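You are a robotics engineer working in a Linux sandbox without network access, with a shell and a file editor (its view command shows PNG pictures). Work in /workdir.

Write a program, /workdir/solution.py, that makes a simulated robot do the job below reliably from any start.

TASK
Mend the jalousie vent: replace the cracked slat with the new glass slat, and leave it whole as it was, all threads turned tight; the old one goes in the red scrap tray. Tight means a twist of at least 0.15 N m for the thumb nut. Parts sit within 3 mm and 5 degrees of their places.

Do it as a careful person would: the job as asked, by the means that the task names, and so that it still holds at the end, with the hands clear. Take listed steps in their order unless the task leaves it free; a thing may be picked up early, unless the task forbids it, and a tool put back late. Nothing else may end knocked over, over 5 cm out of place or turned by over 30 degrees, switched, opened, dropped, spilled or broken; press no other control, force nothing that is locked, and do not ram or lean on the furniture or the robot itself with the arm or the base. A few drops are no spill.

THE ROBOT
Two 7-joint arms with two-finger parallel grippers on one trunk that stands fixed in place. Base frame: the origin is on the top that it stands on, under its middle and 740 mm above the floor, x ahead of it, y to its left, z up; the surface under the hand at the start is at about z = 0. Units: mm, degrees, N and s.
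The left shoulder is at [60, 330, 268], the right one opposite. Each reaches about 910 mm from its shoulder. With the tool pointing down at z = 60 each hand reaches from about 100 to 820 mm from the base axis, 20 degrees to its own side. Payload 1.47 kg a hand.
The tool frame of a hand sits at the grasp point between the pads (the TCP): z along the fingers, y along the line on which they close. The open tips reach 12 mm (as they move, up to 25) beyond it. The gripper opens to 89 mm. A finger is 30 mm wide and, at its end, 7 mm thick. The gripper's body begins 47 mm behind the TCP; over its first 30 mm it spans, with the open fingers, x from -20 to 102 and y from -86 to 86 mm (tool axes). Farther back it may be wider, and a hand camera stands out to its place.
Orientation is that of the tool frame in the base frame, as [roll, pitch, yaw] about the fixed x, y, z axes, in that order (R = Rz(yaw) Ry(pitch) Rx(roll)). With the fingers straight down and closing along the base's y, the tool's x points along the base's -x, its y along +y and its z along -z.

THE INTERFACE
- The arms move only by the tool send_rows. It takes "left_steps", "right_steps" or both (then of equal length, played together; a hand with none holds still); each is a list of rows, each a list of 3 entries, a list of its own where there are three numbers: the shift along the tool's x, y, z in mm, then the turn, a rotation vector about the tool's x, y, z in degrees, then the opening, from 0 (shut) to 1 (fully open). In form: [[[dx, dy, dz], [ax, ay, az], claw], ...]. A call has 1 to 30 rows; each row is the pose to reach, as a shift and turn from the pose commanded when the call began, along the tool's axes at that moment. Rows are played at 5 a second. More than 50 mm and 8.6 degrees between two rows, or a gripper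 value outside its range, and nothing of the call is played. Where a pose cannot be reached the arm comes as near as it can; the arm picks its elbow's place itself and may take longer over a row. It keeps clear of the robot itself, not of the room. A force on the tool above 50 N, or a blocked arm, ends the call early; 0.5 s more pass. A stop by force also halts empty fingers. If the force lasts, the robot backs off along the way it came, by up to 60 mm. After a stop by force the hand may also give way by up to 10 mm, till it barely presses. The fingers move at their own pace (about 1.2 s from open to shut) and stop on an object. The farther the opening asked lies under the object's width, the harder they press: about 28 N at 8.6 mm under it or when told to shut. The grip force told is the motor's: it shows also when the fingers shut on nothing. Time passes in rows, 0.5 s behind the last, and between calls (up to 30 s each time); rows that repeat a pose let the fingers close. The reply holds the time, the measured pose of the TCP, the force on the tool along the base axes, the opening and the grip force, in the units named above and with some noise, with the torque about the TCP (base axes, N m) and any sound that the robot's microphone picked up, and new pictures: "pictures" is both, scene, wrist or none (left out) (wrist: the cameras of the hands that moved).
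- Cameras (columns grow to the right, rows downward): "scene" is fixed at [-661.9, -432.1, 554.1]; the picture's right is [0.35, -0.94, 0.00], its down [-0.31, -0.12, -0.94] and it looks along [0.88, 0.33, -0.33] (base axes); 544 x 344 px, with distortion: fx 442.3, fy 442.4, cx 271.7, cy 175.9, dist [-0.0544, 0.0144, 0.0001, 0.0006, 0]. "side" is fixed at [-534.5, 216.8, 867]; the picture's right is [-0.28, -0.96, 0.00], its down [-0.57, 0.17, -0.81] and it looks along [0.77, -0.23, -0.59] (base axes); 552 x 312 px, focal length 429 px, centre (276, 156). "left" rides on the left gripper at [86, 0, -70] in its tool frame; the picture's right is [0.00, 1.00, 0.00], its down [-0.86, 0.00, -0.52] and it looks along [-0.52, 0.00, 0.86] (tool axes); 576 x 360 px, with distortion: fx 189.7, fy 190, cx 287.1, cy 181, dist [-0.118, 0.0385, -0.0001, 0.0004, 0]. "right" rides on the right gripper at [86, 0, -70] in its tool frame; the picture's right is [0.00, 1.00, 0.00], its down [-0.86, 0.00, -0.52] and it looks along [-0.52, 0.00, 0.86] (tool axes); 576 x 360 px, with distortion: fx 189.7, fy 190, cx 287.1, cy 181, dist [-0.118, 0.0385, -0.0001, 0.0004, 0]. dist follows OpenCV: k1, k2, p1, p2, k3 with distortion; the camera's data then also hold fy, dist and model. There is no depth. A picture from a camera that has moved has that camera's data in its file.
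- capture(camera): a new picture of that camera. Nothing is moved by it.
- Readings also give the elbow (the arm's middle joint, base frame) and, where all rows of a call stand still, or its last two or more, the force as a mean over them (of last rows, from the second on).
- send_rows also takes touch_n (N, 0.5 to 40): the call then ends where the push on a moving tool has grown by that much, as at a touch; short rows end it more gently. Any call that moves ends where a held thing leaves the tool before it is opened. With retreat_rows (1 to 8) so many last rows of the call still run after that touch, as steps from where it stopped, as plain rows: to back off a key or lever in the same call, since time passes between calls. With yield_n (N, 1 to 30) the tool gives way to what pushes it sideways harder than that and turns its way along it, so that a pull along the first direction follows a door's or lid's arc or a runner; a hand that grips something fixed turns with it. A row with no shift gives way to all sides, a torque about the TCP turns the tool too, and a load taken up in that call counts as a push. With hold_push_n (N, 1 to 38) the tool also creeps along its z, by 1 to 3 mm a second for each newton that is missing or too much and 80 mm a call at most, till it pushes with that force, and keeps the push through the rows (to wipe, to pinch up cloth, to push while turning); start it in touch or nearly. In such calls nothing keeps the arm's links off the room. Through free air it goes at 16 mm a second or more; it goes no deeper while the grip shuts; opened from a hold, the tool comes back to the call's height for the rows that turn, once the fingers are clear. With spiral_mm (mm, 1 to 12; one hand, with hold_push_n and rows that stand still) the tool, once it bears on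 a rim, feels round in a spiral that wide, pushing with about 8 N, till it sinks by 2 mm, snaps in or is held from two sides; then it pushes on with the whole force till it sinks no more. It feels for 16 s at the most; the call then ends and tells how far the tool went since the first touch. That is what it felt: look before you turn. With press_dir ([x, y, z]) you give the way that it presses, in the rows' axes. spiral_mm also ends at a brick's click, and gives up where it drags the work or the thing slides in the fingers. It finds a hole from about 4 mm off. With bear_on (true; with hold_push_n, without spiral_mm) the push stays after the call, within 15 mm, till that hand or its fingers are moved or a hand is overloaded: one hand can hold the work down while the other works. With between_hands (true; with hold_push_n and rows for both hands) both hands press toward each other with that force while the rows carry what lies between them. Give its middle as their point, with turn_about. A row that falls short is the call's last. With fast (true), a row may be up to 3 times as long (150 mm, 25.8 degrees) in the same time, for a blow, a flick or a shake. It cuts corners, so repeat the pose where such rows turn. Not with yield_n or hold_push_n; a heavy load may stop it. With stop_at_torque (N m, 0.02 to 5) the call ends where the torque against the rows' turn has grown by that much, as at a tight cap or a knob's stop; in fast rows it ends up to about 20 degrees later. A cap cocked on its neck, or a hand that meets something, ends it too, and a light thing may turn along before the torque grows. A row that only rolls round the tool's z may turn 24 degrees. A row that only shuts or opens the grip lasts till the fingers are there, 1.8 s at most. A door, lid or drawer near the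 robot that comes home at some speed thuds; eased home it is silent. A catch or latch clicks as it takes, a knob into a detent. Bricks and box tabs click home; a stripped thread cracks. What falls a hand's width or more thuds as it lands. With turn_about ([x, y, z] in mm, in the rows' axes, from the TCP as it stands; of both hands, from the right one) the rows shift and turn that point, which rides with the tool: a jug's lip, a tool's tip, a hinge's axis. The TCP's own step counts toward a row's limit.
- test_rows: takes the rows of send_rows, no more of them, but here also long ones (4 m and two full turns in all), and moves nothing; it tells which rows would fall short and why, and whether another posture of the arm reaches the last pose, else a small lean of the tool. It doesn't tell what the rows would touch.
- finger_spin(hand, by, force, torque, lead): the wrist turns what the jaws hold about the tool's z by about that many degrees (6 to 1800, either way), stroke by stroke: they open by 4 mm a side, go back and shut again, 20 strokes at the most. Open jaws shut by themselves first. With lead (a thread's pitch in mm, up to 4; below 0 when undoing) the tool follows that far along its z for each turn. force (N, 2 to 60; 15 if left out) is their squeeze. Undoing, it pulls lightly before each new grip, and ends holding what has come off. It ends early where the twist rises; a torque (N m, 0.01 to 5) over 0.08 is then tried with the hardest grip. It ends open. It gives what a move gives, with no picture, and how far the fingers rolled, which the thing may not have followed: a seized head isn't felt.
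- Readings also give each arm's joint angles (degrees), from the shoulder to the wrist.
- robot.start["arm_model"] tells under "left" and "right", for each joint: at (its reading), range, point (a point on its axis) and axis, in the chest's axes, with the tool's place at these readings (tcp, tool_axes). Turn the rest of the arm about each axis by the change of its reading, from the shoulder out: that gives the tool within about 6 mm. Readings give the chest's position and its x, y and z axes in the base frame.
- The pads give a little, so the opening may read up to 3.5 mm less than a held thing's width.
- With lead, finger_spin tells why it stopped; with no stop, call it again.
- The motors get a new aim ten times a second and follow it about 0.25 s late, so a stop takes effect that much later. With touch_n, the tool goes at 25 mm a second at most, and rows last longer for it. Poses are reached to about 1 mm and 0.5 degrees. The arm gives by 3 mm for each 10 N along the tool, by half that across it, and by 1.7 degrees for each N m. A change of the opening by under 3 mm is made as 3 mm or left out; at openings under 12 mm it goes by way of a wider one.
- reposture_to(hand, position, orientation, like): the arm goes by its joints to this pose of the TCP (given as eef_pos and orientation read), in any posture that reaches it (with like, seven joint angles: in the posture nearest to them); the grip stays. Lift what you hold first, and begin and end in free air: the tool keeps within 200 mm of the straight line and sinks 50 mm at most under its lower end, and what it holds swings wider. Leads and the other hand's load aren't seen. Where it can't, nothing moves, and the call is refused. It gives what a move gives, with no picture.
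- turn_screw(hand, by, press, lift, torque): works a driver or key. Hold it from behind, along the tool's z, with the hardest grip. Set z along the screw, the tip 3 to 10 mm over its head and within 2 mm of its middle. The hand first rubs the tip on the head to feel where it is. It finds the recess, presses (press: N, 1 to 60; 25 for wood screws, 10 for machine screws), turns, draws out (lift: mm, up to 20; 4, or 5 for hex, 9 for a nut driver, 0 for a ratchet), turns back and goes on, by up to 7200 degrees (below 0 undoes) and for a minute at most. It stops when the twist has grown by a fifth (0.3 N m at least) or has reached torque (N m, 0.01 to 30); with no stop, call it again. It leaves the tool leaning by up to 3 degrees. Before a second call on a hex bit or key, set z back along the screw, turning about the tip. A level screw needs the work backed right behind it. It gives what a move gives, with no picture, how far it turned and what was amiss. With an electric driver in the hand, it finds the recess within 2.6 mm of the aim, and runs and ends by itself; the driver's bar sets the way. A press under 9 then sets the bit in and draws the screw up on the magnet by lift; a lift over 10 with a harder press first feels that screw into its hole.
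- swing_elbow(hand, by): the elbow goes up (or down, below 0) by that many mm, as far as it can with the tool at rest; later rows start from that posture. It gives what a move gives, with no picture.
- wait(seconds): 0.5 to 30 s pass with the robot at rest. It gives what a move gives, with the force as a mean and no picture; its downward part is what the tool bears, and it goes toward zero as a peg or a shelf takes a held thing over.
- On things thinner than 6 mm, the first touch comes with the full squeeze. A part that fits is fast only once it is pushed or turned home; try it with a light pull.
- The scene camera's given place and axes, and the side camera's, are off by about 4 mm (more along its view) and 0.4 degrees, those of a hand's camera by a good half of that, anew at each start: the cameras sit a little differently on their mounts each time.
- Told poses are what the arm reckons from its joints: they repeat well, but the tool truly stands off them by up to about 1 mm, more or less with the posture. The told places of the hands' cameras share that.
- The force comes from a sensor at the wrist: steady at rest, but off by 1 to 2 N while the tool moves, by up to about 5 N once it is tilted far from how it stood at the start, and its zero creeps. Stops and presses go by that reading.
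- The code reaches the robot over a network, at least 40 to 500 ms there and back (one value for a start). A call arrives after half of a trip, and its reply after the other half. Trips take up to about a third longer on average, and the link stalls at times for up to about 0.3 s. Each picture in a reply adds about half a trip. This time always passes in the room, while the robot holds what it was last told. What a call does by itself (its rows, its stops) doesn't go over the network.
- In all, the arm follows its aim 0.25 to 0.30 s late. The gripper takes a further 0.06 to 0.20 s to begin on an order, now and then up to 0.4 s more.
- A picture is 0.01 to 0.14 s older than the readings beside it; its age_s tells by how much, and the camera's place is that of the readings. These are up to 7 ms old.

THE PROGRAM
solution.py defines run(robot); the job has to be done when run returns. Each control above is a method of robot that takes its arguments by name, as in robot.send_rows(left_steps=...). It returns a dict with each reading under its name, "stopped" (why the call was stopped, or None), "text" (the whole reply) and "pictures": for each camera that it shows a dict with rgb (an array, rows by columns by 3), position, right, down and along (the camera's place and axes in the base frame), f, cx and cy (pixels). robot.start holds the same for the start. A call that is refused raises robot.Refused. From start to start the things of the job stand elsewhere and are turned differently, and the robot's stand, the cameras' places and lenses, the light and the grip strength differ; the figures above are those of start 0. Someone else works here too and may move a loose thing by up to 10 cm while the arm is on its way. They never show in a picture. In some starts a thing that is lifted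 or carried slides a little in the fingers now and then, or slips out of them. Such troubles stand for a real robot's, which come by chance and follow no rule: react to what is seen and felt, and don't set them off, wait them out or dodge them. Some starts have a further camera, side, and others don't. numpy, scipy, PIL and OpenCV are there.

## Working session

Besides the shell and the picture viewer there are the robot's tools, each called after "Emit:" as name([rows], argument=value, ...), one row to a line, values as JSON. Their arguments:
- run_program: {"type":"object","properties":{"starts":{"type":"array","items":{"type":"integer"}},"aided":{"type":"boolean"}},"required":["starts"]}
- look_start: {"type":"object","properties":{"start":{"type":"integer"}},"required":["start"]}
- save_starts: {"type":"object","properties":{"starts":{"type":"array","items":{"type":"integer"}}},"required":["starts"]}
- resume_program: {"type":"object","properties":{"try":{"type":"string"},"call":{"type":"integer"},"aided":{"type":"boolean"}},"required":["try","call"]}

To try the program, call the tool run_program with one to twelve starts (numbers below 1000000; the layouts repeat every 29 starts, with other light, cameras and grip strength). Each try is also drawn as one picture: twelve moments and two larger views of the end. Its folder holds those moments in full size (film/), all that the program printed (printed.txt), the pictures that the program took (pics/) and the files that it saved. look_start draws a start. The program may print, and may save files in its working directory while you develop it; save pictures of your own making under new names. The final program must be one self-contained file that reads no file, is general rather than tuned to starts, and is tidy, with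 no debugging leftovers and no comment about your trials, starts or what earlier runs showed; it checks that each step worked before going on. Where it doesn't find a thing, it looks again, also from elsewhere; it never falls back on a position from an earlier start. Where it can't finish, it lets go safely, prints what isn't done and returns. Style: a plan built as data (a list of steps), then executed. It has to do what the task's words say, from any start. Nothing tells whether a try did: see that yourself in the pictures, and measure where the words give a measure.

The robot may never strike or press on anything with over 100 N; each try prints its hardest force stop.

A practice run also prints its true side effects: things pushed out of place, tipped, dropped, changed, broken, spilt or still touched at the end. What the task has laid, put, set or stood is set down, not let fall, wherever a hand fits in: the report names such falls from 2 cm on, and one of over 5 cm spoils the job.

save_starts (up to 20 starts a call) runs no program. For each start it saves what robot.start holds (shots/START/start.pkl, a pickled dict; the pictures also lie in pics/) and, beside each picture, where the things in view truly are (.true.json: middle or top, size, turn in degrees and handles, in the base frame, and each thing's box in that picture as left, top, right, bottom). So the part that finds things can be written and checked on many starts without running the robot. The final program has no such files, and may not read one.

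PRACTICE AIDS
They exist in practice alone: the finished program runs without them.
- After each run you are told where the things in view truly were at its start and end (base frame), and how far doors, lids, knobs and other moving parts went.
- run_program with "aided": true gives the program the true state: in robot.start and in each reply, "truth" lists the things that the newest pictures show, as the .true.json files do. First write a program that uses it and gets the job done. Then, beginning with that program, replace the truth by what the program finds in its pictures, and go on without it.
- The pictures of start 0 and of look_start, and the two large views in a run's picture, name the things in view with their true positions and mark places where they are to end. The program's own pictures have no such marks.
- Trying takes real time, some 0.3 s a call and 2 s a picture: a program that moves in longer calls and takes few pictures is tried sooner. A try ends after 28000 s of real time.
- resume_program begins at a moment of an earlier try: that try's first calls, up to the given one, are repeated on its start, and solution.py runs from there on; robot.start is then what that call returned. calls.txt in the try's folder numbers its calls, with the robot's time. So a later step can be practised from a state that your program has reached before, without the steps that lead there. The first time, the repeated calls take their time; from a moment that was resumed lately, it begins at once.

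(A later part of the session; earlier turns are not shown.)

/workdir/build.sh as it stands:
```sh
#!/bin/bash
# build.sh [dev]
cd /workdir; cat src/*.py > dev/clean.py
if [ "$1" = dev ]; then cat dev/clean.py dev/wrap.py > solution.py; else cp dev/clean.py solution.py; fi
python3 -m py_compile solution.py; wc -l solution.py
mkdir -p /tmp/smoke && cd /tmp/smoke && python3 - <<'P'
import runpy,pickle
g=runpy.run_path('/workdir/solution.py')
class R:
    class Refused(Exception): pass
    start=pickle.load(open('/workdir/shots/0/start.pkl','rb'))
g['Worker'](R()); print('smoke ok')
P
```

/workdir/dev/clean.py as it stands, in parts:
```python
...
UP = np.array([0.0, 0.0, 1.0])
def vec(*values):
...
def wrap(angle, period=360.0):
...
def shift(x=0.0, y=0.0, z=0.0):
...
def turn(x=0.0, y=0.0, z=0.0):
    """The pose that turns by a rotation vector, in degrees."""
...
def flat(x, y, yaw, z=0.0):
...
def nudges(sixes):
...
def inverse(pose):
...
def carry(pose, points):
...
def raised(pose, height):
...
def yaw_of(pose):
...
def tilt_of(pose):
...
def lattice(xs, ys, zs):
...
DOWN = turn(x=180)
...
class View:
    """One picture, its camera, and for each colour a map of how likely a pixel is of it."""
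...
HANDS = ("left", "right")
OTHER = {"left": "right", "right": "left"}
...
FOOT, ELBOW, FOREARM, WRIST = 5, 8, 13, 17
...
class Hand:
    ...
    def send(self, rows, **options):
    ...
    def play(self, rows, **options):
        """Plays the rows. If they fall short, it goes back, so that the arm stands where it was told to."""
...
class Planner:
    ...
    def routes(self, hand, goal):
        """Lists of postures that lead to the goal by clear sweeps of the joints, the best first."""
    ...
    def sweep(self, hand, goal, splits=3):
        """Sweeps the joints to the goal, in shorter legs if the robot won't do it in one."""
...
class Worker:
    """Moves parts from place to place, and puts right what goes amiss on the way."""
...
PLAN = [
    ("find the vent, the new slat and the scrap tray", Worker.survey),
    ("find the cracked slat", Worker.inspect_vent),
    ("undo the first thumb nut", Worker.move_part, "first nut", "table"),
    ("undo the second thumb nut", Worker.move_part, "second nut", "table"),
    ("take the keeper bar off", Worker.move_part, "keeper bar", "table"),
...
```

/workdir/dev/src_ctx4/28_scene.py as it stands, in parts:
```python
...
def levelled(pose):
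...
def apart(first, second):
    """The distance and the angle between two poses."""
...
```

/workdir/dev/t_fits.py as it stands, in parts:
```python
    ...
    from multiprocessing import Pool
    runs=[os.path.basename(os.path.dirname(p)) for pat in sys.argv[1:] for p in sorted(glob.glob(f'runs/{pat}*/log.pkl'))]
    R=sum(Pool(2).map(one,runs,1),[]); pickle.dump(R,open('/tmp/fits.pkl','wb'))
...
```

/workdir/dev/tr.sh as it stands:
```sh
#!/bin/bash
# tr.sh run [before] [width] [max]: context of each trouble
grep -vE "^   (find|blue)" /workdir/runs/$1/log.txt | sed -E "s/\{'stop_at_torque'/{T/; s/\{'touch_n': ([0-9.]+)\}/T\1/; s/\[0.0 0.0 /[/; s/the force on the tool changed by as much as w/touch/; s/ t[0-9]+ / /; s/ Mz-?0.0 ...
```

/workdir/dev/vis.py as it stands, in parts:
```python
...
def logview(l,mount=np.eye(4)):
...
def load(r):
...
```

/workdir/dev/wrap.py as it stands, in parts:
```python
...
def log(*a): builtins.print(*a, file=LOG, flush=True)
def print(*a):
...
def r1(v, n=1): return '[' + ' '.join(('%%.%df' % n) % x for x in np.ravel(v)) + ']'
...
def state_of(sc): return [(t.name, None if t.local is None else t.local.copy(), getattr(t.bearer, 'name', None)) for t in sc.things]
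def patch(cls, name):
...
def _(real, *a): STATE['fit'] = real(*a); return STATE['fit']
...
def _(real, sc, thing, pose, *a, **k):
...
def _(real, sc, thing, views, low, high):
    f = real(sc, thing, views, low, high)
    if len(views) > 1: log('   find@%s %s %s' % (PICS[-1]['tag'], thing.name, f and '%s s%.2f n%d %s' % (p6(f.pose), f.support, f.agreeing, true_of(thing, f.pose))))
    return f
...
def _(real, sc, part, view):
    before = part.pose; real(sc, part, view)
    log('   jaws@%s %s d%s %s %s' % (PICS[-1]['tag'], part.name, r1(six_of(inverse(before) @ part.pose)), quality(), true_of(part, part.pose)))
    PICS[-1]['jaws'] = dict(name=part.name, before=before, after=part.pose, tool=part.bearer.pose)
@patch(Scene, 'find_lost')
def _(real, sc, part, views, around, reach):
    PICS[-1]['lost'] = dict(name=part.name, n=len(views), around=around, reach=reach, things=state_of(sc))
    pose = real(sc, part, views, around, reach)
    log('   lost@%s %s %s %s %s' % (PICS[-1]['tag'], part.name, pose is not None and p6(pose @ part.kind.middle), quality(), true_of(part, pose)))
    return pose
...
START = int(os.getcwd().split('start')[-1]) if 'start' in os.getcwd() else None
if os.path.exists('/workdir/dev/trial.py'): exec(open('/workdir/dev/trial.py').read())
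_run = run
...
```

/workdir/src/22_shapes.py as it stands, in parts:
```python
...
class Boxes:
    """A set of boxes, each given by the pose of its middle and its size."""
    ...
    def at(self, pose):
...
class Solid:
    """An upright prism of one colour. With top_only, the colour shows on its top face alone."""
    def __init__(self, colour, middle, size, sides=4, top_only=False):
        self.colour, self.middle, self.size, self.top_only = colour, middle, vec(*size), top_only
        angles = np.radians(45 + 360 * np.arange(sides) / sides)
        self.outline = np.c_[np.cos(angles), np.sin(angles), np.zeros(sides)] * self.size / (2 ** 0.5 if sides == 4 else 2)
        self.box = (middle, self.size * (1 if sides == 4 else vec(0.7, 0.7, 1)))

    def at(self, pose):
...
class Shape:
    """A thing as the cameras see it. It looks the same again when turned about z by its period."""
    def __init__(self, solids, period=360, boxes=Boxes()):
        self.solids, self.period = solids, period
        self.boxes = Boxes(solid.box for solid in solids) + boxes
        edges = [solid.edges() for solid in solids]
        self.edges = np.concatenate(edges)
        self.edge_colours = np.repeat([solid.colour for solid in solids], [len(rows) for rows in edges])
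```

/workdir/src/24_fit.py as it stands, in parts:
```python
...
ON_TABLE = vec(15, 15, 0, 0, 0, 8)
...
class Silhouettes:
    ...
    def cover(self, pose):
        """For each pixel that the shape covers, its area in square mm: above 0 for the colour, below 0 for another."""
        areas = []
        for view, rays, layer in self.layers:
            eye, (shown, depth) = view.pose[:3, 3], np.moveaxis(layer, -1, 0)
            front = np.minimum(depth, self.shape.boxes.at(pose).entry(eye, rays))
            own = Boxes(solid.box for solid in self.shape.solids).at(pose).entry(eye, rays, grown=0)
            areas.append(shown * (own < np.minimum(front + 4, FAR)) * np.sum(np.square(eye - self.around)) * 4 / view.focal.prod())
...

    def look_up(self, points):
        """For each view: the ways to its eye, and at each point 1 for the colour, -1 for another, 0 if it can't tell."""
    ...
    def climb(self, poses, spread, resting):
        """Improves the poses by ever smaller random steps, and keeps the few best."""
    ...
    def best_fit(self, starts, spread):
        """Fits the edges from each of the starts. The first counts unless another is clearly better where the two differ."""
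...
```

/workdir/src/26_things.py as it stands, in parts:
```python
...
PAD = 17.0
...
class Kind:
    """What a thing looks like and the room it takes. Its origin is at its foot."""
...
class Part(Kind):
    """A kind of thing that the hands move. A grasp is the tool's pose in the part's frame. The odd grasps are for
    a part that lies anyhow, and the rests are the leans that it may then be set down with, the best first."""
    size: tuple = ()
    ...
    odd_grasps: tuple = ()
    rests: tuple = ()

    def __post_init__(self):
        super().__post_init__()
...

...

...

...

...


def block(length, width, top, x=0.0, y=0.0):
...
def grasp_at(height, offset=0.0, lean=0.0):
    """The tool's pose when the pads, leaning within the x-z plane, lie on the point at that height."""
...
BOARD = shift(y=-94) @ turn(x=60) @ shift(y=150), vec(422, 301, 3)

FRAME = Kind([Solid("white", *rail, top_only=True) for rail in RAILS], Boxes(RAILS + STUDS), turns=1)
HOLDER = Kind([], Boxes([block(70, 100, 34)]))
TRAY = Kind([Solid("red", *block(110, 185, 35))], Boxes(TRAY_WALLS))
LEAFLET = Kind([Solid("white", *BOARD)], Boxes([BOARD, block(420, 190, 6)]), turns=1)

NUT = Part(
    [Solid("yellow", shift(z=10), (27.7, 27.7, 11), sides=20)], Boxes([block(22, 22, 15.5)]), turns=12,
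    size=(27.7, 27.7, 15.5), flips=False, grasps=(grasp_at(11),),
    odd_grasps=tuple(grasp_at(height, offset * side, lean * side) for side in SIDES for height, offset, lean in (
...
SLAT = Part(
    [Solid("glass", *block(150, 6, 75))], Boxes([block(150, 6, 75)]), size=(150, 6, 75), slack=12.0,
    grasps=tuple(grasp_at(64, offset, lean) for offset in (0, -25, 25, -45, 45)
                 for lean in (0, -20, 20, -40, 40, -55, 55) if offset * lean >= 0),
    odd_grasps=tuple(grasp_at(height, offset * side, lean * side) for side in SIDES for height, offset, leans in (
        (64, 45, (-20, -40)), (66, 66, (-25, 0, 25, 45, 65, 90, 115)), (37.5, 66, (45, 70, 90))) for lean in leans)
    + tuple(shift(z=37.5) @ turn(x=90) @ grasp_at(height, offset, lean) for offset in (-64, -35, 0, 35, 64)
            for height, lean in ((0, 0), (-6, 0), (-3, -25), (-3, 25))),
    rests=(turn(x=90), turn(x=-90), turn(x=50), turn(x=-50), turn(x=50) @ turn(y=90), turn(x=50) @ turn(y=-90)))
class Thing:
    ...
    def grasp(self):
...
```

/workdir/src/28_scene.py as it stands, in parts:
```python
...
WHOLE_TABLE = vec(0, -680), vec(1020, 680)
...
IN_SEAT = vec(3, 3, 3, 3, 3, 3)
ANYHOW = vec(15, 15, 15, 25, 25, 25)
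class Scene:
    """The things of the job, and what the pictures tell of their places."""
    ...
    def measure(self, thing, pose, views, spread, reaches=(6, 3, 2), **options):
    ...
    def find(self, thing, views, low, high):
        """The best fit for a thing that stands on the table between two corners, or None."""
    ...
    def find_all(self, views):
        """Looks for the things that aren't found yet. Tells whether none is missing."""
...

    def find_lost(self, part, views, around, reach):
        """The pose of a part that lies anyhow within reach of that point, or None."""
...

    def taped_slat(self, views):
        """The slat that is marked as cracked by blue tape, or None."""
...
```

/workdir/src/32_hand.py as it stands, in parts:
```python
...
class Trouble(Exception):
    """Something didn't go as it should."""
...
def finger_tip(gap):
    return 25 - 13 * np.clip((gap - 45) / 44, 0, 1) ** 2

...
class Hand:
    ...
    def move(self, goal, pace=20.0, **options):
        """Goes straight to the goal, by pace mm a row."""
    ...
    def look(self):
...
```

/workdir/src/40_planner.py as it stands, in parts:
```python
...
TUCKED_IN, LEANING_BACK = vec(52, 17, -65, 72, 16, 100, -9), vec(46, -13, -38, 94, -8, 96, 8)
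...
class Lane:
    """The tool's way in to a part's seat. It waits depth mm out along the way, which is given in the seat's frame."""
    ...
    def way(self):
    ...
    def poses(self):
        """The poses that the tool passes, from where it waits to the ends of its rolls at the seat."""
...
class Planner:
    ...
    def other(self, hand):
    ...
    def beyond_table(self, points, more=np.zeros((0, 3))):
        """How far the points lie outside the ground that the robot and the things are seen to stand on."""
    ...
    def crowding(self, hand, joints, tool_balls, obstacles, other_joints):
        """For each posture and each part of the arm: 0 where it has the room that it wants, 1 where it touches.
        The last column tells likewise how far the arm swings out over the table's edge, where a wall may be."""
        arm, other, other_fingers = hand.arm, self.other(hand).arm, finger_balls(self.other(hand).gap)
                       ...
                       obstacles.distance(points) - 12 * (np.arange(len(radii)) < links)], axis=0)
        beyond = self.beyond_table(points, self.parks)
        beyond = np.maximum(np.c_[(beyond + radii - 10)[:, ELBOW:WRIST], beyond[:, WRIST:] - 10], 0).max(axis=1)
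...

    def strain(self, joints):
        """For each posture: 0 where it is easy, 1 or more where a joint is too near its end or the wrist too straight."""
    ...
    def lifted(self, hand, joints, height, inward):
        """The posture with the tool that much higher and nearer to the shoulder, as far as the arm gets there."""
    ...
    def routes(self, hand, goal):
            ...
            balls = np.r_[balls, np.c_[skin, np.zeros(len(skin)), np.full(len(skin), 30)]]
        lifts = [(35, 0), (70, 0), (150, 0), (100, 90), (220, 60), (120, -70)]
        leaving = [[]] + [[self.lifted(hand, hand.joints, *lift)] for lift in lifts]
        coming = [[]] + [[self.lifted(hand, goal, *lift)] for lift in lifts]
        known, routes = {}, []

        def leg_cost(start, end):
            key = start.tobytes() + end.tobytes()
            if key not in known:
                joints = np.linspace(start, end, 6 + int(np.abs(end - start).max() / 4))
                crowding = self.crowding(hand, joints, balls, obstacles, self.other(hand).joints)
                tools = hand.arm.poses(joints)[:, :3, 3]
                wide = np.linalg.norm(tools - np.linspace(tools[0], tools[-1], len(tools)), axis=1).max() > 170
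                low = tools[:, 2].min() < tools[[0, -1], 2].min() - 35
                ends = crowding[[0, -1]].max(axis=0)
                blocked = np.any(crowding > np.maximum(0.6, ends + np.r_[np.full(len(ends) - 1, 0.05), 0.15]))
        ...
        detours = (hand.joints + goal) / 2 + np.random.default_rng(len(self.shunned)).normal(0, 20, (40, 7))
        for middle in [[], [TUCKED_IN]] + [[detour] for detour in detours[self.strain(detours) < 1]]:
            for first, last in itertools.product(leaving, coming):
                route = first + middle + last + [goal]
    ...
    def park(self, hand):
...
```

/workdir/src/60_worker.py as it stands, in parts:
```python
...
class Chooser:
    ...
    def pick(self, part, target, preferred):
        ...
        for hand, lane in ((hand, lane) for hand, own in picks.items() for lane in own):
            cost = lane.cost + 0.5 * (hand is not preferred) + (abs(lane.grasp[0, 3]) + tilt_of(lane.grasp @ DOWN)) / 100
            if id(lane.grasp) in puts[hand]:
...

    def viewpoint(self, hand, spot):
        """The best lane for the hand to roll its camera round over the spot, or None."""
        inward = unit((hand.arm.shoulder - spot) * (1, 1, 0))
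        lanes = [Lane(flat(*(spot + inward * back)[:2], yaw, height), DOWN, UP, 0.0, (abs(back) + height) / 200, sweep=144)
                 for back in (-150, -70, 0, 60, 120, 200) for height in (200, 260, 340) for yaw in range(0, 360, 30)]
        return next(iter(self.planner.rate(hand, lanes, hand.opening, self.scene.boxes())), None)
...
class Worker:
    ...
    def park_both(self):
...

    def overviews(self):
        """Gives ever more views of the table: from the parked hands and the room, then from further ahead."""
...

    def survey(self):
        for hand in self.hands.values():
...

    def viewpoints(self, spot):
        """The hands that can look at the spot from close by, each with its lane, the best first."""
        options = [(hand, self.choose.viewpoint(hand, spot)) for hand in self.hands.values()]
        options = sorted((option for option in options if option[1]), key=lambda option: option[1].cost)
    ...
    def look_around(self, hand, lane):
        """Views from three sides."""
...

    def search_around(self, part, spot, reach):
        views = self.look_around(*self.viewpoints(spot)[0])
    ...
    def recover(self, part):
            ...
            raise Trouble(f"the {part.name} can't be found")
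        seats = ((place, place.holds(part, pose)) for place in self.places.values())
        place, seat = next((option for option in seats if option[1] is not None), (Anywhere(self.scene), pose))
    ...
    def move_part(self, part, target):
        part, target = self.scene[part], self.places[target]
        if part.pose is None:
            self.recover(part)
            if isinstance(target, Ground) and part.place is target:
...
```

View /workdir/view/m.png

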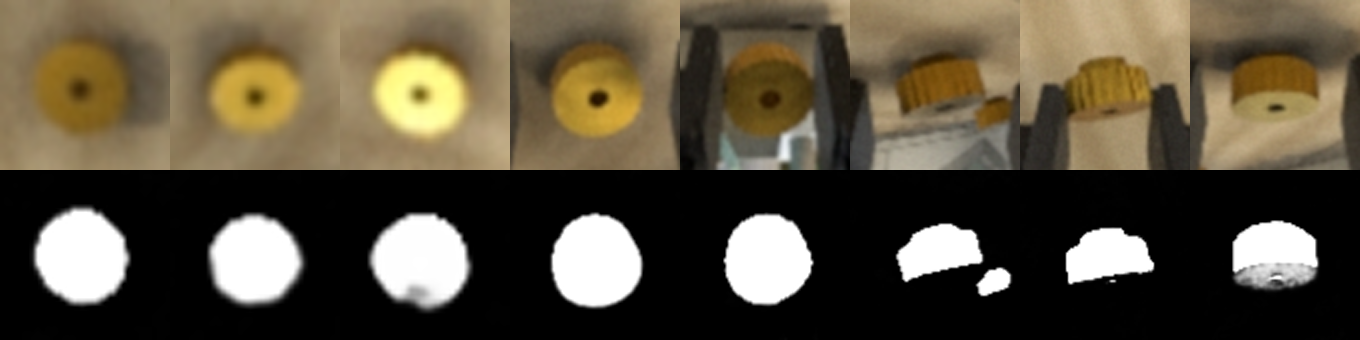

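```bash
cd /workdir; cat > dev/ed.py <<'E'
def sub(f,a,b,n=1):
    f='/workdir/src/'+f if '/' not in f else f
    s=open(f).read(); assert s.count(a)>=1,(f,a); open(f,'w').write(s.replace(a,b) if n==0 else s.replace(a,b,n))
def between(f,a,b,new):
    f='/workdir/src/'+f if '/' not in f else f
    s=open(f).read(); i=s.index(a); j=s.index(b,i) if b else len(s); open(f,'w').write(s[:i]+new+s[j:])
E
python3 - <<'E'
import sys; sys.path.insert(0,'dev')
from ed import *
sub('32_hand.py','return 25 - 13 * np.clip((gap - 45) / 44, 0, 1) ** 2','return 25 - 13 * np.clip((gap - 20) / 69, 0, 1) ** 2')
sub('26_things.py','((0, 0), (-6, 0), (-3, -25), (-3, 25))','((-6, 0), (0, -25), (0, 25))')
# round solids: hexagon of boxes, hub
sub('22_shapes.py','''        self.box = (middle, self.size * (1 if sides == 4 else vec(0.7, 0.7, 1)))
''','''        self.boxes = Boxes([(middle, self.size)] if sides == 4 else
                           [(middle @ turn(z=angle), self.size * (0.85, 0.49, 1)) for angle in (0, 60, 120)])
''')
sub('22_shapes.py','self.boxes = Boxes(solid.box for solid in solids) + boxes','self.own = sum((solid.boxes for solid in solids), Boxes())\n        self.boxes = self.own + boxes')
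sub('24_fit.py','Boxes(solid.box for solid in self.shape.solids).at(pose)','self.shape.own.at(pose)')
sub('26_things.py','''    [Solid("yellow", shift(z=10), (27.7, 27.7, 11), sides=20)], Boxes([block(22, 22, 15.5)]), turns=12,
    size=(27.7, 27.7, 15.5), flips=False, grasps=(grasp_at(11),),''','''    [Solid("yellow", shift(z=10), (27.7, 27.7, 11), sides=20), Solid("yellow", *block(18, 18, 4.5), sides=10)],
    Boxes([block(22, 22, 15.5)]), turns=12, size=(27.7, 27.7, 15.5), flips=False, lies=(turn(), DOWN), grasps=(grasp_at(11),),''')
sub('26_things.py','''    rests: tuple = ()
''','''    rests: tuple = ()
    lies: tuple = (turn(),)
''')
sub('26_things.py','''the rests are the leans that it may then be set down with, the best first."""''','''the rests are the leans that it may then be set down with, the best first,
    and the lies are the ways that it comes to lie on a level surface."""''')
sub('26_things.py','a part that lies anyhow, and the rests','a part that lies anyhow, the rests')
sub('26_things.py','size=(150, 6, 75), slack=12.0,','size=(150, 6, 75), slack=12.0, lies=(turn(x=90),),')
# leaflet print
sub('26_things.py','''LEAFLET = Kind([Solid("white", *BOARD)], ''','''LEAFLET = Kind([Solid("white", *BOARD), *PRINTED_SLATS], ''')
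sub('26_things.py','''
FRAME = Kind(''','''PRINTED_SLATS = [Solid("glass", BOARD[0] @ shift(x, y, 2) @ turn(z=slant), (length, width, 1), top_only=True)
                 for x, y, slant, length, width in ((8, 54, 20, 76, 40), (2, -82, 20, 76, 28), (137, -85, 0, 80, 58))]

FRAME = Kind(''')
# fence
between('40_planner.py','        beyond = self.beyond_table(points, self.parks)','    def strain','''        beyond, behind = self.beyond_table(points, self.parks), 1.75 * (self.own_ground[:, 0].min() - points[..., 0] + radii - 10)
        beyond = np.c_[(beyond + radii - 10)[:, ELBOW:WRIST], beyond[:, WRIST:] - 10, behind[:, ELBOW:]].max(axis=1)
        return np.maximum(np.c_[(1 - (free - radii) / room)[:, FOOT:], np.tanh(beyond / 85)], 0)

''')
sub('40_planner.py','where a wall may be.','where a wall or a post may be.')
between('40_planner.py','        lifts = [(35, 0)','        def leg_cost','''        known, routes = {}, []

        def crowding_at(joints):
            return self.crowding(hand, np.array(joints), balls, obstacles, self.other(hand).joints)

        def stops_over(joints):
            stops = [self.lifted(hand, joints, *lift) for lift in ((35, 0), (70, 0), (150, 0), (100, 90), (220, 60), (120, -70))]
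            most = np.maximum(0.6, crowding_at([joints])[0] + 0.05)
            return [[]] + [[stop] for stop, crowding in zip(stops, crowding_at(stops)) if np.all(crowding < most)]

''')
sub('40_planner.py','crowding = self.crowding(hand, joints, balls, obstacles, self.other(hand).joints)\n                tools = hand.arm.poses(joints)[:, :3, 3]','crowding, tools = crowding_at(joints), hand.arm.poses(joints)[:, :3, 3]')
sub('40_planner.py','''        for middle in [[], [TUCKED_IN]] + [[detour] for detour in detours[self.strain(detours) < 1]]:
''','''        detours = detours[(self.strain(detours) < 1) & (crowding_at(detours).max(axis=1) < 0.6)]
        leaving, coming = stops_over(hand.joints), stops_over(goal)
        for middle in [[], [TUCKED_IN]] + [[detour] for detour in detours]:
''')
# find_lost
between('28_scene.py','    def find_lost','    def taped_slat','''    def find_lost(self, part, views, around, reach, seats=()):
        """The pose of a part that lies anyhow within reach of that point, or None. It most likely lies in a seat or level."""
        middle = part.kind.middle
        shape = Shape([solid.at(inverse(middle)) for solid in part.kind.solids])
        silhouettes, random = self.silhouettes(part, shape, views, around), np.random.default_rng(0)
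        across = np.arange(-reach, reach, 9)
        spots = lattice(across + around[0], across + around[1], np.arange(6, 125, 12)).reshape(len(across), -1, 3)
        shown = sum(shown for _, shown in silhouettes.look_up(spots)).ravel() - spots[..., 2].ravel() / 400
        spots = spots.reshape(-1, 3)[np.argsort(-shown)[:int(part.kind.size[0] * 2)]]
        sixes = random.normal(size=(4000, 6)) * vec(3, 3, 3, 12, 12, 0)
        sixes[:, 3] = np.where(random.random(len(sixes)) < 0.5, sixes[:, 3], random.uniform(-180, 180, len(sixes)))
        seeds = np.array([flat(*spot[:2], random.uniform(0, 360), spot[2]) for spot in random.choice(spots, len(sixes))]) @ nudges(sixes)
        spread = ANYHOW * (1, 1, 1, 1, *[min(1, 100 / part.kind.size[0])] * 2)
        rough = silhouettes.best_fit(silhouettes.climb(seeds, spread, resting=True), IN_SEAT)
        if rough.fill < 0.4 or rough.area < part.kind.size[0] * 3:
            return None
        guesses = [seat @ middle for seat in seats if apart(seat @ middle, rough.pose)[0] < 40]
        for guess in guesses + [raised(levelled(rough.pose), rough.pose[2, 3]) @ lie for lie in part.kind.lies]:
            found = silhouettes.best_fit([guess], IN_SEAT)
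            sunk = carry(found.pose @ inverse(middle), part.kind.skin)[:, 2].mean() < np.ptp(carry(guess, part.kind.skin)[:, 2]) / 2 - 2.3
            if found.support > rough.support - 0.05 and found.area > 0.8 * rough.area and not sunk:
                return found.pose @ inverse(middle)
        return rough.pose @ inverse(middle)

''')
sub('28_scene.py','''            sunk = carry(found.pose @ inverse(middle), part.kind.skin)[:, 2].mean() < np.ptp(carry(guess, part.kind.skin)[:, 2]) / 2 - 2.3
''','''            sunk = found.pose[2, 3] < np.abs(guess[2, :3]) @ part.kind.size / 2 - 2.3
''')
f='60_worker.py'
between(f,'    def overviews','    def survey','''    def room_views(self):
        return [View(self.robot.capture(camera=name)["pictures"][name]) for name in self.robot.start["pictures"] if name not in HANDS]

    def overviews(self):
        """Gives ever more views of the table: from the room, from the parked hands and from further out."""
        self.park_both()
        views = self.room_views() + [hand.look() for hand in self.hands.values()]
        for x, y, yaw in ((500, 170, -20), (440, 260, 35)):
            for hand in self.hands.values():
                hand.move(flat(x, y * hand.arm.side, yaw * hand.arm.side, 420) @ DOWN @ turn(y=30))
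                views.append(hand.look())
                self.planner.park(hand)
            yield views

    def watch_leaflet(self):
        """Someone may shift the leaflet, which is tall enough to be in the arms' way."""
        leaflet = self.scene.leaflet
        if leaflet.pose is not None:
            views = self.room_views() + [hand.look() for hand in self.hands.values()]
            found = self.scene.find(leaflet, views, leaflet.pose[:2, 3] - 130, leaflet.pose[:2, 3] + 130)
            if found and apart(found.pose, leaflet.pose)[1] < 45:
                leaflet.local = found.pose

''')
sub(f,'''    def viewpoint(self, hand, spot):''','''    def viewpoint(self, hand, spot, lowest):''')
sub(f,'''Lane(flat(*(spot + inward * back)[:2], yaw, height), DOWN, UP, 0.0, (abs(back) + height) / 200, sweep=144)
                 for back in (-150, -70, 0, 60, 120, 200) for height in (200, 260, 340) for yaw in range(0, 360, 30)]''','''Lane(flat(*(spot + inward * back)[:2], yaw, lowest + more), DOWN, UP, 0.0, (abs(back) + more) / 200, sweep=144)
                 for back in (-150, -70, 0, 60, 120, 200) for more in (0, 60, 140, 220) for yaw in range(0, 360, 30)]''')
sub(f,'def viewpoints(self, spot):','def viewpoints(self, spot, height=200):')
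sub(f,'self.choose.viewpoint(hand, spot))','self.choose.viewpoint(hand, spot, height))')
between(f,'    def search_around','        seats = ((place','''    def search_around(self, part, spot, reach, height):
        views = self.look_around(*self.viewpoints(spot, height)[0])
        found = self.scene.measure(self.scene.frame, levelled(self.scene.frame.pose), views, ON_TABLE, (10, 6, 3, 2))
        if found.convincing:
            self.scene.frame.local = found.pose
        seats = [place.base.pose @ place.seat for place in self.places.values() if place.kind is part.kind]
        return self.scene.find_lost(part, views, spot, reach, seats)

    def recover(self, part):
        """Finds a part that has got away, and notes the seat that it may have fallen into."""
        pose = self.search_around(part, (part.last_seen @ part.kind.middle)[:3, 3] * (1, 1, 0.3), 200, height=200)
        if pose is None:
            sightings = (self.scene.find_lost(part, views, vec(500, 0, 0), 650) for views in self.overviews())
            pose = next((pose for pose in sightings if pose is not None), None)
        if pose is not None:
            pose = self.search_around(part, (pose @ part.kind.middle)[:3, 3], 80, height=100 + part.kind.size[0] / 4)
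        if pose is None:
            raise Trouble(f"the {part.name} can't be found")
''')
sub(f,'(abs(lane.grasp[0, 3]) + tilt_of(lane.grasp @ DOWN)) / 100','abs((lane.grasp @ shift(z=PAD))[0, 3]) / 20 + tilt_of(lane.grasp @ DOWN) / 60')
sub(f,'''        part, target = self.scene[part], self.places[target]
''','''        part, target = self.scene[part], self.places[target]
        self.watch_leaflet()
''')
sub('dev/wrap.py','''def _(real, sc, part, views, around, reach):
    PICS[-1]['lost'] = dict(name=part.name, n=len(views), around=around, reach=reach, things=state_of(sc))
    pose = real(sc, part, views, around, reach)''','''def _(real, sc, part, views, around, reach, seats=()):
    PICS[-1]['lost'] = dict(name=part.name, n=len(views), around=around, reach=reach, seats=seats, things=state_of(sc))
    pose = real(sc, part, views, around, reach, seats)''')
sub('dev/wrap.py','''    PICS[-1]['jaws'] = dict(name=part.name, before=before, after=part.pose, tool=part.bearer.pose)
''','''    PICS[-1]['jaws'] = dict(name=part.name, before=before, after=part.pose, tool=part.bearer.pose)
    if part.kind is SLAT: STATE['w'].planner.other(part.bearer).look(); PICS[-1]['other'] = True
''')
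E
./build.sh dev; cat > dev/t_leaf.py <<'E'
import sys; sys.path.insert(0,'/workdir/dev')
from vis import *
from t_fits import rebuild
def one(r):
    L=load(r); T=[x for l in L[:4] for x in l['truth'] or [] if x['name']=='leaflet']
    if not T: return ''
    views=[logview(l) for l in L if int(l['tag'])<=int(L[0]['tag'])+(10 if r>'018' else 4)]; sc=Scene(); t0=time.time(); sc.find_all(views); t1=time.time()
    f=sc.find(sc.leaflet,views,*WHOLE_TABLE); e=lambda f,T:f and '%s s%.2f'%(np.r_[f.pose[:2,3]-T['centre'][:2],wrap(yaw_of(f.pose)-T['yaw'])].round().astype(int),f.support)
    out='%s %d %.0fs %s |'%(r[4:],len(views),t1-t0,e(f,T[0]))
    H=[l for l in L if l['cam'] in HANDS][7::9][:4]
    for l in H:
        p=flat(*T[0]['centre'][:2],T[0]['yaw']); sc.leaflet.local=p; t0=time.time()
        vs=[v for v,k in zip(views,L) if k['cam'] not in HANDS]+[v for v,k in zip(views,L) if k['cam']==OTHER[l['cam']]][:1]
        out+=' %s'%e(sc.find(sc.leaflet,vs,p[:2,3]-130+40,p[:2,3]+130+40),T[0]); break
    return out+' %.1fs'%(time.time()-t0)
from multiprocessing import Pool
print('\n'.join(Pool(2).map(one,[os.path.basename(os.path.dirname(p)) for pat in sys.argv[1:] for p in sorted(glob.glob(f'runs/{pat}*/log.pkl'))],1)))
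E
python3 dev/t_leaf.py 017 015
```

```text
1966 solution.py
smoke ok
start58 4 3s [-12  -3   1] s0.28 | [-11  -5   0] s0.25 0.5s
start59 4 3s [1 1 0] s0.39 | [ 1 -1  0] s0.36 0.5s
start62 4 3s [3 6 0] s0.30 | [3 5 0] s0.30 0.5s
start66 4 4s [-2  0  0] s0.34 | [ 3 -2  0] s0.32 0.5s
start69 4 3s [0 1 0] s0.34 | [ 1  2 -1] s0.37 0.6s
start77 4 3s [-2  2 -1] s0.30 | [-2  2 -1] s0.29 0.5s
start79 4 4s [ 0 -1  0] s0.22 | [-1 -2  0] s0.22 0.6s
start84 4 4s [4 1 0] s0.36 | [ 4 -2  1] s0.31 0.5s
start30 4 3s [3 3 1] s0.28 | [0 2 1] s0.25 0.5s
start32 4 3s [-2 -2  0] s0.27 | [-4 -3  0] s0.31 0.5s
start33 4 3s [ 1 10  0] s0.32 | [-2  3  0] s0.28 0.5s
start37 4 3s [-2 -1  0] s0.49 | [-2 -1  0] s0.47 0.5s

start40 4 3s [ 4  5 -1] s0.41 | [4 1 0] s0.44 0.5s
start42 4 3s [ 1 -2 -1] s0.33 | [ 3 -4  0] s0.23 0.4s
start45 4 3s [4 1 0] s0.32 | [6 1 0] s0.31 0.5s

start50 4 3s [-2  2  0] s0.30 | [-2  0  0] s0.27 0.5s
start55 4 3s [1 0 1] s0.20 | [ 3 14 -2] s0.15 0.5s
```

```bash
cd /workdir; cat > dev/trial_drops.py <<'E'
rng = np.random.default_rng(START or 0)
def phase(): return ('lift', rng.uniform(20, 75)) if rng.random() < 0.35 else ('travel', rng.uniform(0.1, 1.0))
DROPS = {('cracked slat', 'scrap tray'): phase(), ('new slat', "cracked slat's seat"): phase()}
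k = rng.integers(2); DROPS[('keeper bar', ['table', "keeper bar's seat"][k])] = phase()
k = rng.integers(2); n = ['first nut', 'second nut'][rng.integers(2)]; DROPS[(n, ['table', n + "'s seat"][k])] = phase()
log('DROPS', DROPS)
def drop(hand):
    log('## FORCED DROP', hand.load.name, r1((hand.load.pose @ hand.load.kind.middle)[:3, 3]))
    keep = hand.opening; hand.opening = min(hand.gap + 7, 89); hand.send([np.zeros(6)] * 2); hand.opening = keep
    hand.play([np.zeros(6)] * 2)
@patch(Worker, 'move_part')
def _(real, w, part, target): STATE['step'] = (part, target); return real(w, part, target)
PLAN[:] = [(p[0], Worker.move_part, *p[2:]) if len(p) > 2 else p for p in PLAN]
@patch(Worker, 'get_clear')
def _(real, w):
    d = DROPS.get(STATE.get('step'))
    if d and d[0] == 'lift' and w.hand.load and w.hand.exit:
        del DROPS[STATE['step']]; w.hand.move(shift(*w.hand.exit.way * d[1]) @ w.hand.pose, pace=4, touch_n=7); drop(w.hand)
    return real(w)
@patch(Planner, 'travel')
def _(real, pl, hand, goal):
    d = DROPS.get(STATE.get('step'))
    if d and d[0] == 'travel' and hand.load:
        route = (pl.routes(hand, goal) or [[]])[0]
        if route:
            del DROPS[STATE['step']]; u = d[1] * len(route)
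            for q in route[:int(u)]: pl.sweep(hand, q)
            q = route[min(int(u), len(route) - 1)]; pl.sweep(hand, hand.joints + (q - hand.joints) * (u - int(u))); drop(hand)
    return real(pl, hand, goal)
E
cp dev/trial_drops.py dev/trial.py; ./build.sh dev
```

```text
1966 solution.py
smoke ok
```

Emit:
run_program(starts=[60,61,63,64,65,67], aided=true)

```text
start 60: the program ran to its end; ended at 1555 s after 719 calls; force stops 0; side effects: none; picture: runs/018_start60/film.png
truly, at the start (base frame, mm): jalousie frame middle [437.0, -142.0, 53.0], turned -39.0 degrees; glass slat middle [374.0, -91.0, 44.0], turned -39.0 degrees; glass slat middle [417.0, -126.0, 44.0], turned -39.0 degrees; glass slat middle [223.0, -28.0, 48.0], turned -35.0 degrees; glass slat middle [503.0, -195.0, 44.0], turned -39.0 degrees; keeper bar middle [437.0, -142.0, 87.0], turned -39.0 degrees; thumb nut middle [324.0, -51.0, 100.0], turned -39.0 degrees; thumb nut middle [550.0, -233.0, 100.0], turned -39.0 degrees; cracked slat middle [460.0, -160.0, 44.0], turned -39.0 degrees; red scrap tray top [759.0, -334.0, 4.0], turned -39.0 degrees; leaflet middle [625.0, 40.0, 133.0], turned -38.0 degrees; slat holder middle [223.0, -28.0, 17.0], turned -35.0 degrees
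truly, at the end (base frame, mm): jalousie frame middle [437.0, -143.0, 53.0], turned -39.0 degrees; glass slat middle [374.0, -92.0, 44.0], turned -39.0 degrees; glass slat middle [417.0, -126.0, 44.0], turned -39.0 degrees; glass slat middle [459.0, -161.0, 44.0], turned -39.0 degrees; glass slat middle [502.0, -196.0, 44.0], turned -39.0 degrees; keeper bar middle [437.0, -143.0, 87.0], turned -39.0 degrees; thumb nut middle [324.0, -51.0, 100.0], turned -168.0 degrees; thumb nut middle [562.0, -271.0, 8.0], turned -71.0 degrees; cracked slat middle [768.0, -341.0, 7.0], turned -38.0 degrees; red scrap tray top [759.0, -334.0, 4.0], turned -39.0 degrees
  trouble: the second nut slipped out of the fingers
  trouble: the cracked slat slipped out of the fingers
  trouble: the new slat slipped out of the fingers
  trouble: the keeper bar slipped out of the fingers
  trouble: the keeper bar stops 12 mm short of its seat

start 61: the program ran to its end; ended at 1202 s after 580 calls; force stops 0; side effects: none; picture: runs/018_start61/film.png
truly, at the start (base frame, mm): jalousie frame middle [305.0, -164.0, 53.0], turned -60.0 degrees; glass slat middle [264.0, -94.0, 44.0], turned -60.0 degrees; glass slat middle [292.0, -142.0, 44.0], turned -60.0 degrees; glass slat middle [150.0, 34.0, 48.0], turned -42.0 degrees; glass slat middle [347.0, -237.0, 44.0], turned -60.0 degrees; keeper bar middle [305.0, -164.0, 87.0], turned -60.0 degrees; thumb nut middle [232.0, -38.0, 100.0], turned -60.0 degrees; thumb nut middle [377.0, -290.0, 100.0], turned -60.0 degrees; cracked slat middle [319.0, -189.0, 44.0], turned -60.0 degrees; red scrap tray top [572.0, -539.0, 4.0], turned -79.0 degrees; leaflet middle [553.0, -61.0, 133.0], turned -45.0 degrees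; slat holder middle [150.0, 34.0, 17.0], turned -42.0 degrees; scrap tray middle [572.0, -539.0, 18.0], turned -79.0 degrees
truly, at the end (base frame, mm): jalousie frame middle [307.0, -162.0, 53.0], turned -61.0 degrees; glass slat middle [268.0, -91.0, 44.0], turned -61.0 degrees; glass slat middle [294.0, -139.0, 44.0], turned -61.0 degrees; glass slat middle [321.0, -187.0, 44.0], turned -61.0 degrees; glass slat middle [348.0, -236.0, 44.0], turned -61.0 degrees; keeper bar middle [307.0, -162.0, 86.0], turned -61.0 degrees; thumb nut middle [236.0, -35.0, 100.0], turned -56.0 degrees; thumb nut middle [377.0, -289.0, 100.0], turned 14.0 degrees; cracked slat middle [577.0, -548.0, 7.0], turned -71.0 degrees; red scrap tray top [572.0, -539.0, 4.0], turned -79.0 degrees; leaflet middle [550.0, -70.0, 133.0], turned -45.0 degrees
  trouble: the first nut slipped out of the fingers
  trouble: there is no clear way for the left arm
  trouble: the keeper bar slipped out of the fingers
  trouble: the cracked slat slipped out of the fingers
  trouble: the new slat slipped out of the fingers

start 63: the program ran to its end; ended at 235 s after 147 calls; force stops 0; side effects: lv nut0 is still touched; picture: runs/018_start63/film.png
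truly, at the start (base frame, mm): jalousie frame middle [419.0, -171.0, 53.0], turned -56.0 degrees; glass slat middle [374.0, -104.0, 44.0], turned -56.0 degrees; glass slat middle [404.0, -149.0, 44.0], turned -56.0 degrees; glass slat middle [121.0, 81.0, 48.0], turned 28.0 degrees; glass slat middle [466.0, -240.0, 44.0], turned -56.0 degrees; keeper bar middle [419.0, -171.0, 87.0], turned -56.0 degrees; thumb nut middle [338.0, -50.0, 100.0], turned -56.0 degrees; thumb nut middle [500.0, -291.0, 100.0], turned -56.0 degrees; cracked slat middle [435.0, -195.0, 44.0], turned -56.0 degrees; red scrap tray top [797.0, -93.0, 4.0], turned -28.0 degrees; leaflet middle [480.0, 189.0, 133.0], turned 12.0 degrees; slat holder middle [121.0, 81.0, 17.0], turned 28.0 degrees; scrap tray middle [797.0, -93.0, 18.0], turned -28.0 degrees
truly, at the end (base frame, mm): jalousie frame middle [419.0, -170.0, 53.0], turned -56.0 degrees; glass slat middle [374.0, -104.0, 44.0], turned -56.0 degrees; glass slat middle [404.0, -149.0, 44.0], turned -56.0 degrees; glass slat middle [121.0, 81.0, 48.0], turned 28.0 degrees; glass slat middle [466.0, -240.0, 44.0], turned -56.0 degrees; keeper bar middle [419.0, -170.0, 87.0], turned -56.0 degrees; thumb nut middle [226.0, -171.0, 67.0], turned -171.0 degrees; thumb nut middle [500.0, -291.0, 100.0], turned -56.0 degrees; cracked slat middle [435.0, -195.0, 44.0], turned -56.0 degrees; red scrap tray top [797.0, -93.0, 4.0], turned -28.0 degrees; slat holder middle [121.0, 81.0, 17.0], turned 28.0 degrees; leaflet middle [480.0, 189.0, 133.0], turned 12.0 degrees
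  trouble: the first nut slipped out of the fingers
  trouble: the first nut has to be taken anew
Not done: undo the first thumb nut; undo the second thumb nut; take th
Not done: take the hands clear.

start 64: the simulator could not run this start; take another

start 65: the program ran to its end; ended at 442 s after 247 calls; force stops 0; side effects: none; picture: runs/018_start65/film.png
truly, at the start (base frame, mm): jalousie frame middle [489.0, -53.0, 53.0], turned -39.0 degrees; glass slat middle [426.0, -3.0, 44.0], turned -39.0 degrees; glass slat middle [469.0, -37.0, 44.0], turned -39.0 degrees; glass slat middle [173.0, -27.0, 48.0], turned -12.0 degrees; glass slat middle [554.0, -106.0, 44.0], turned -39.0 degrees; keeper bar middle [489.0, -53.0, 87.0], turned -39.0 degrees; thumb nut middle [376.0, 38.0, 100.0], turned -39.0 degrees; thumb nut middle [601.0, -145.0, 100.0], turned -39.0 degrees; cracked slat middle [511.0, -72.0, 44.0], turned -39.0 degrees; red scrap tray top [807.0, 185.0, 4.0], turned -18.0 degrees; leaflet middle [481.0, 330.0, 133.0], turned -1.0 degrees; slat holder middle [173.0, -27.0, 17.0], turned -12.0 degrees
truly, at the end (base frame, mm): jalousie frame middle [488.0, -54.0, 53.0], turned -39.0 degrees; glass slat middle [426.0, -3.0, 44.0], turned -39.0 degrees; glass slat middle [468.0, -37.0, 44.0], turned -39.0 degrees; glass slat middle [173.0, -27.0, 48.0], turned -12.0 degrees; glass slat middle [553.0, -107.0, 44.0], turned -39.0 degrees; keeper bar middle [191.0, 151.0, 6.0], turned 171.0 degrees; thumb nut middle [281.0, -118.0, 8.0], turned -157.0 degrees; thumb nut middle [583.0, 64.0, 8.0], turned 136.0 degrees; cracked slat middle [533.0, -90.0, 31.0], turned -39.0 degrees; red scrap tray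 top [807.0, 185.0, 4.0], turned -18.0 degrees; leaflet middle [481.0, 330.0, 133.0], turned -1.0 degrees
  trouble: the cracked slat slipped out of the fingers
  trouble: neither hand can take the cracked slat
Not done: lay the cracked slat in the scrap tray; fit the new slat; pu

start 67: the program ran to its end; ended at 488 s after 274 calls; force stops 0; side effects: none; picture: runs/018_start67/film.png
truly, at the start (base frame, mm): jalousie frame middle [389.0, -187.0, 53.0], turned -36.0 degrees; glass slat middle [324.0, -140.0, 44.0], turned -36.0 degrees; glass slat middle [368.0, -172.0, 44.0], turned -36.0 degrees; glass slat middle [173.0, -47.0, 48.0], turned -33.0 degrees; glass slat middle [457.0, -237.0, 44.0], turned -36.0 degrees; keeper bar middle [389.0, -187.0, 87.0], turned -36.0 degrees; thumb nut middle [272.0, -102.0, 100.0], turned -36.0 degrees; thumb nut middle [506.0, -273.0, 100.0], turned -36.0 degrees; cracked slat middle [413.0, -204.0, 44.0], turned -36.0 degrees; red scrap tray top [692.0, -393.0, 4.0], turned -66.0 degrees; leaflet middle [551.0, 15.0, 133.0], turned -44.0 degrees; slat holder middle [173.0, -47.0, 17.0], turned -33.0 degrees; scrap tray middle [692.0, -393.0, 18.0], turned -66.0 degrees
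truly, at the end (base frame, mm): jalousie frame middle [388.0, -187.0, 53.0], turned -37.0 degrees; glass slat middle [323.0, -139.0, 44.0], turned -37.0 degrees; glass slat middle [368.0, -172.0, 44.0], turned -37.0 degrees; glass slat middle [173.0, -47.0, 48.0], turned -33.0 degrees; glass slat middle [456.0, -237.0, 44.0], turned -37.0 degrees; keeper bar middle [220.0, -210.0, 6.0], turned 144.0 degrees; thumb nut middle [234.0, -297.0, 8.0], turned -126.0 degrees; thumb nut middle [611.0, -239.0, 8.0], turned 84.0 degrees; cracked slat middle [256.0, 174.0, 3.0], turned -36.0 degrees; red scrap tray top [692.0, -393.0, 4.0], turned -66.0 degrees; scrap tray middle [692.0, -393.0, 18.0], turned -66.0 degrees
  trouble: the cracked slat slipped out of the fingers
  trouble: there is no clear way for the right arm
Not done: lay the cracked slat in the scrap tray; fit the new slat; pu
  trouble: the cracked slat isn't seen in its place
```

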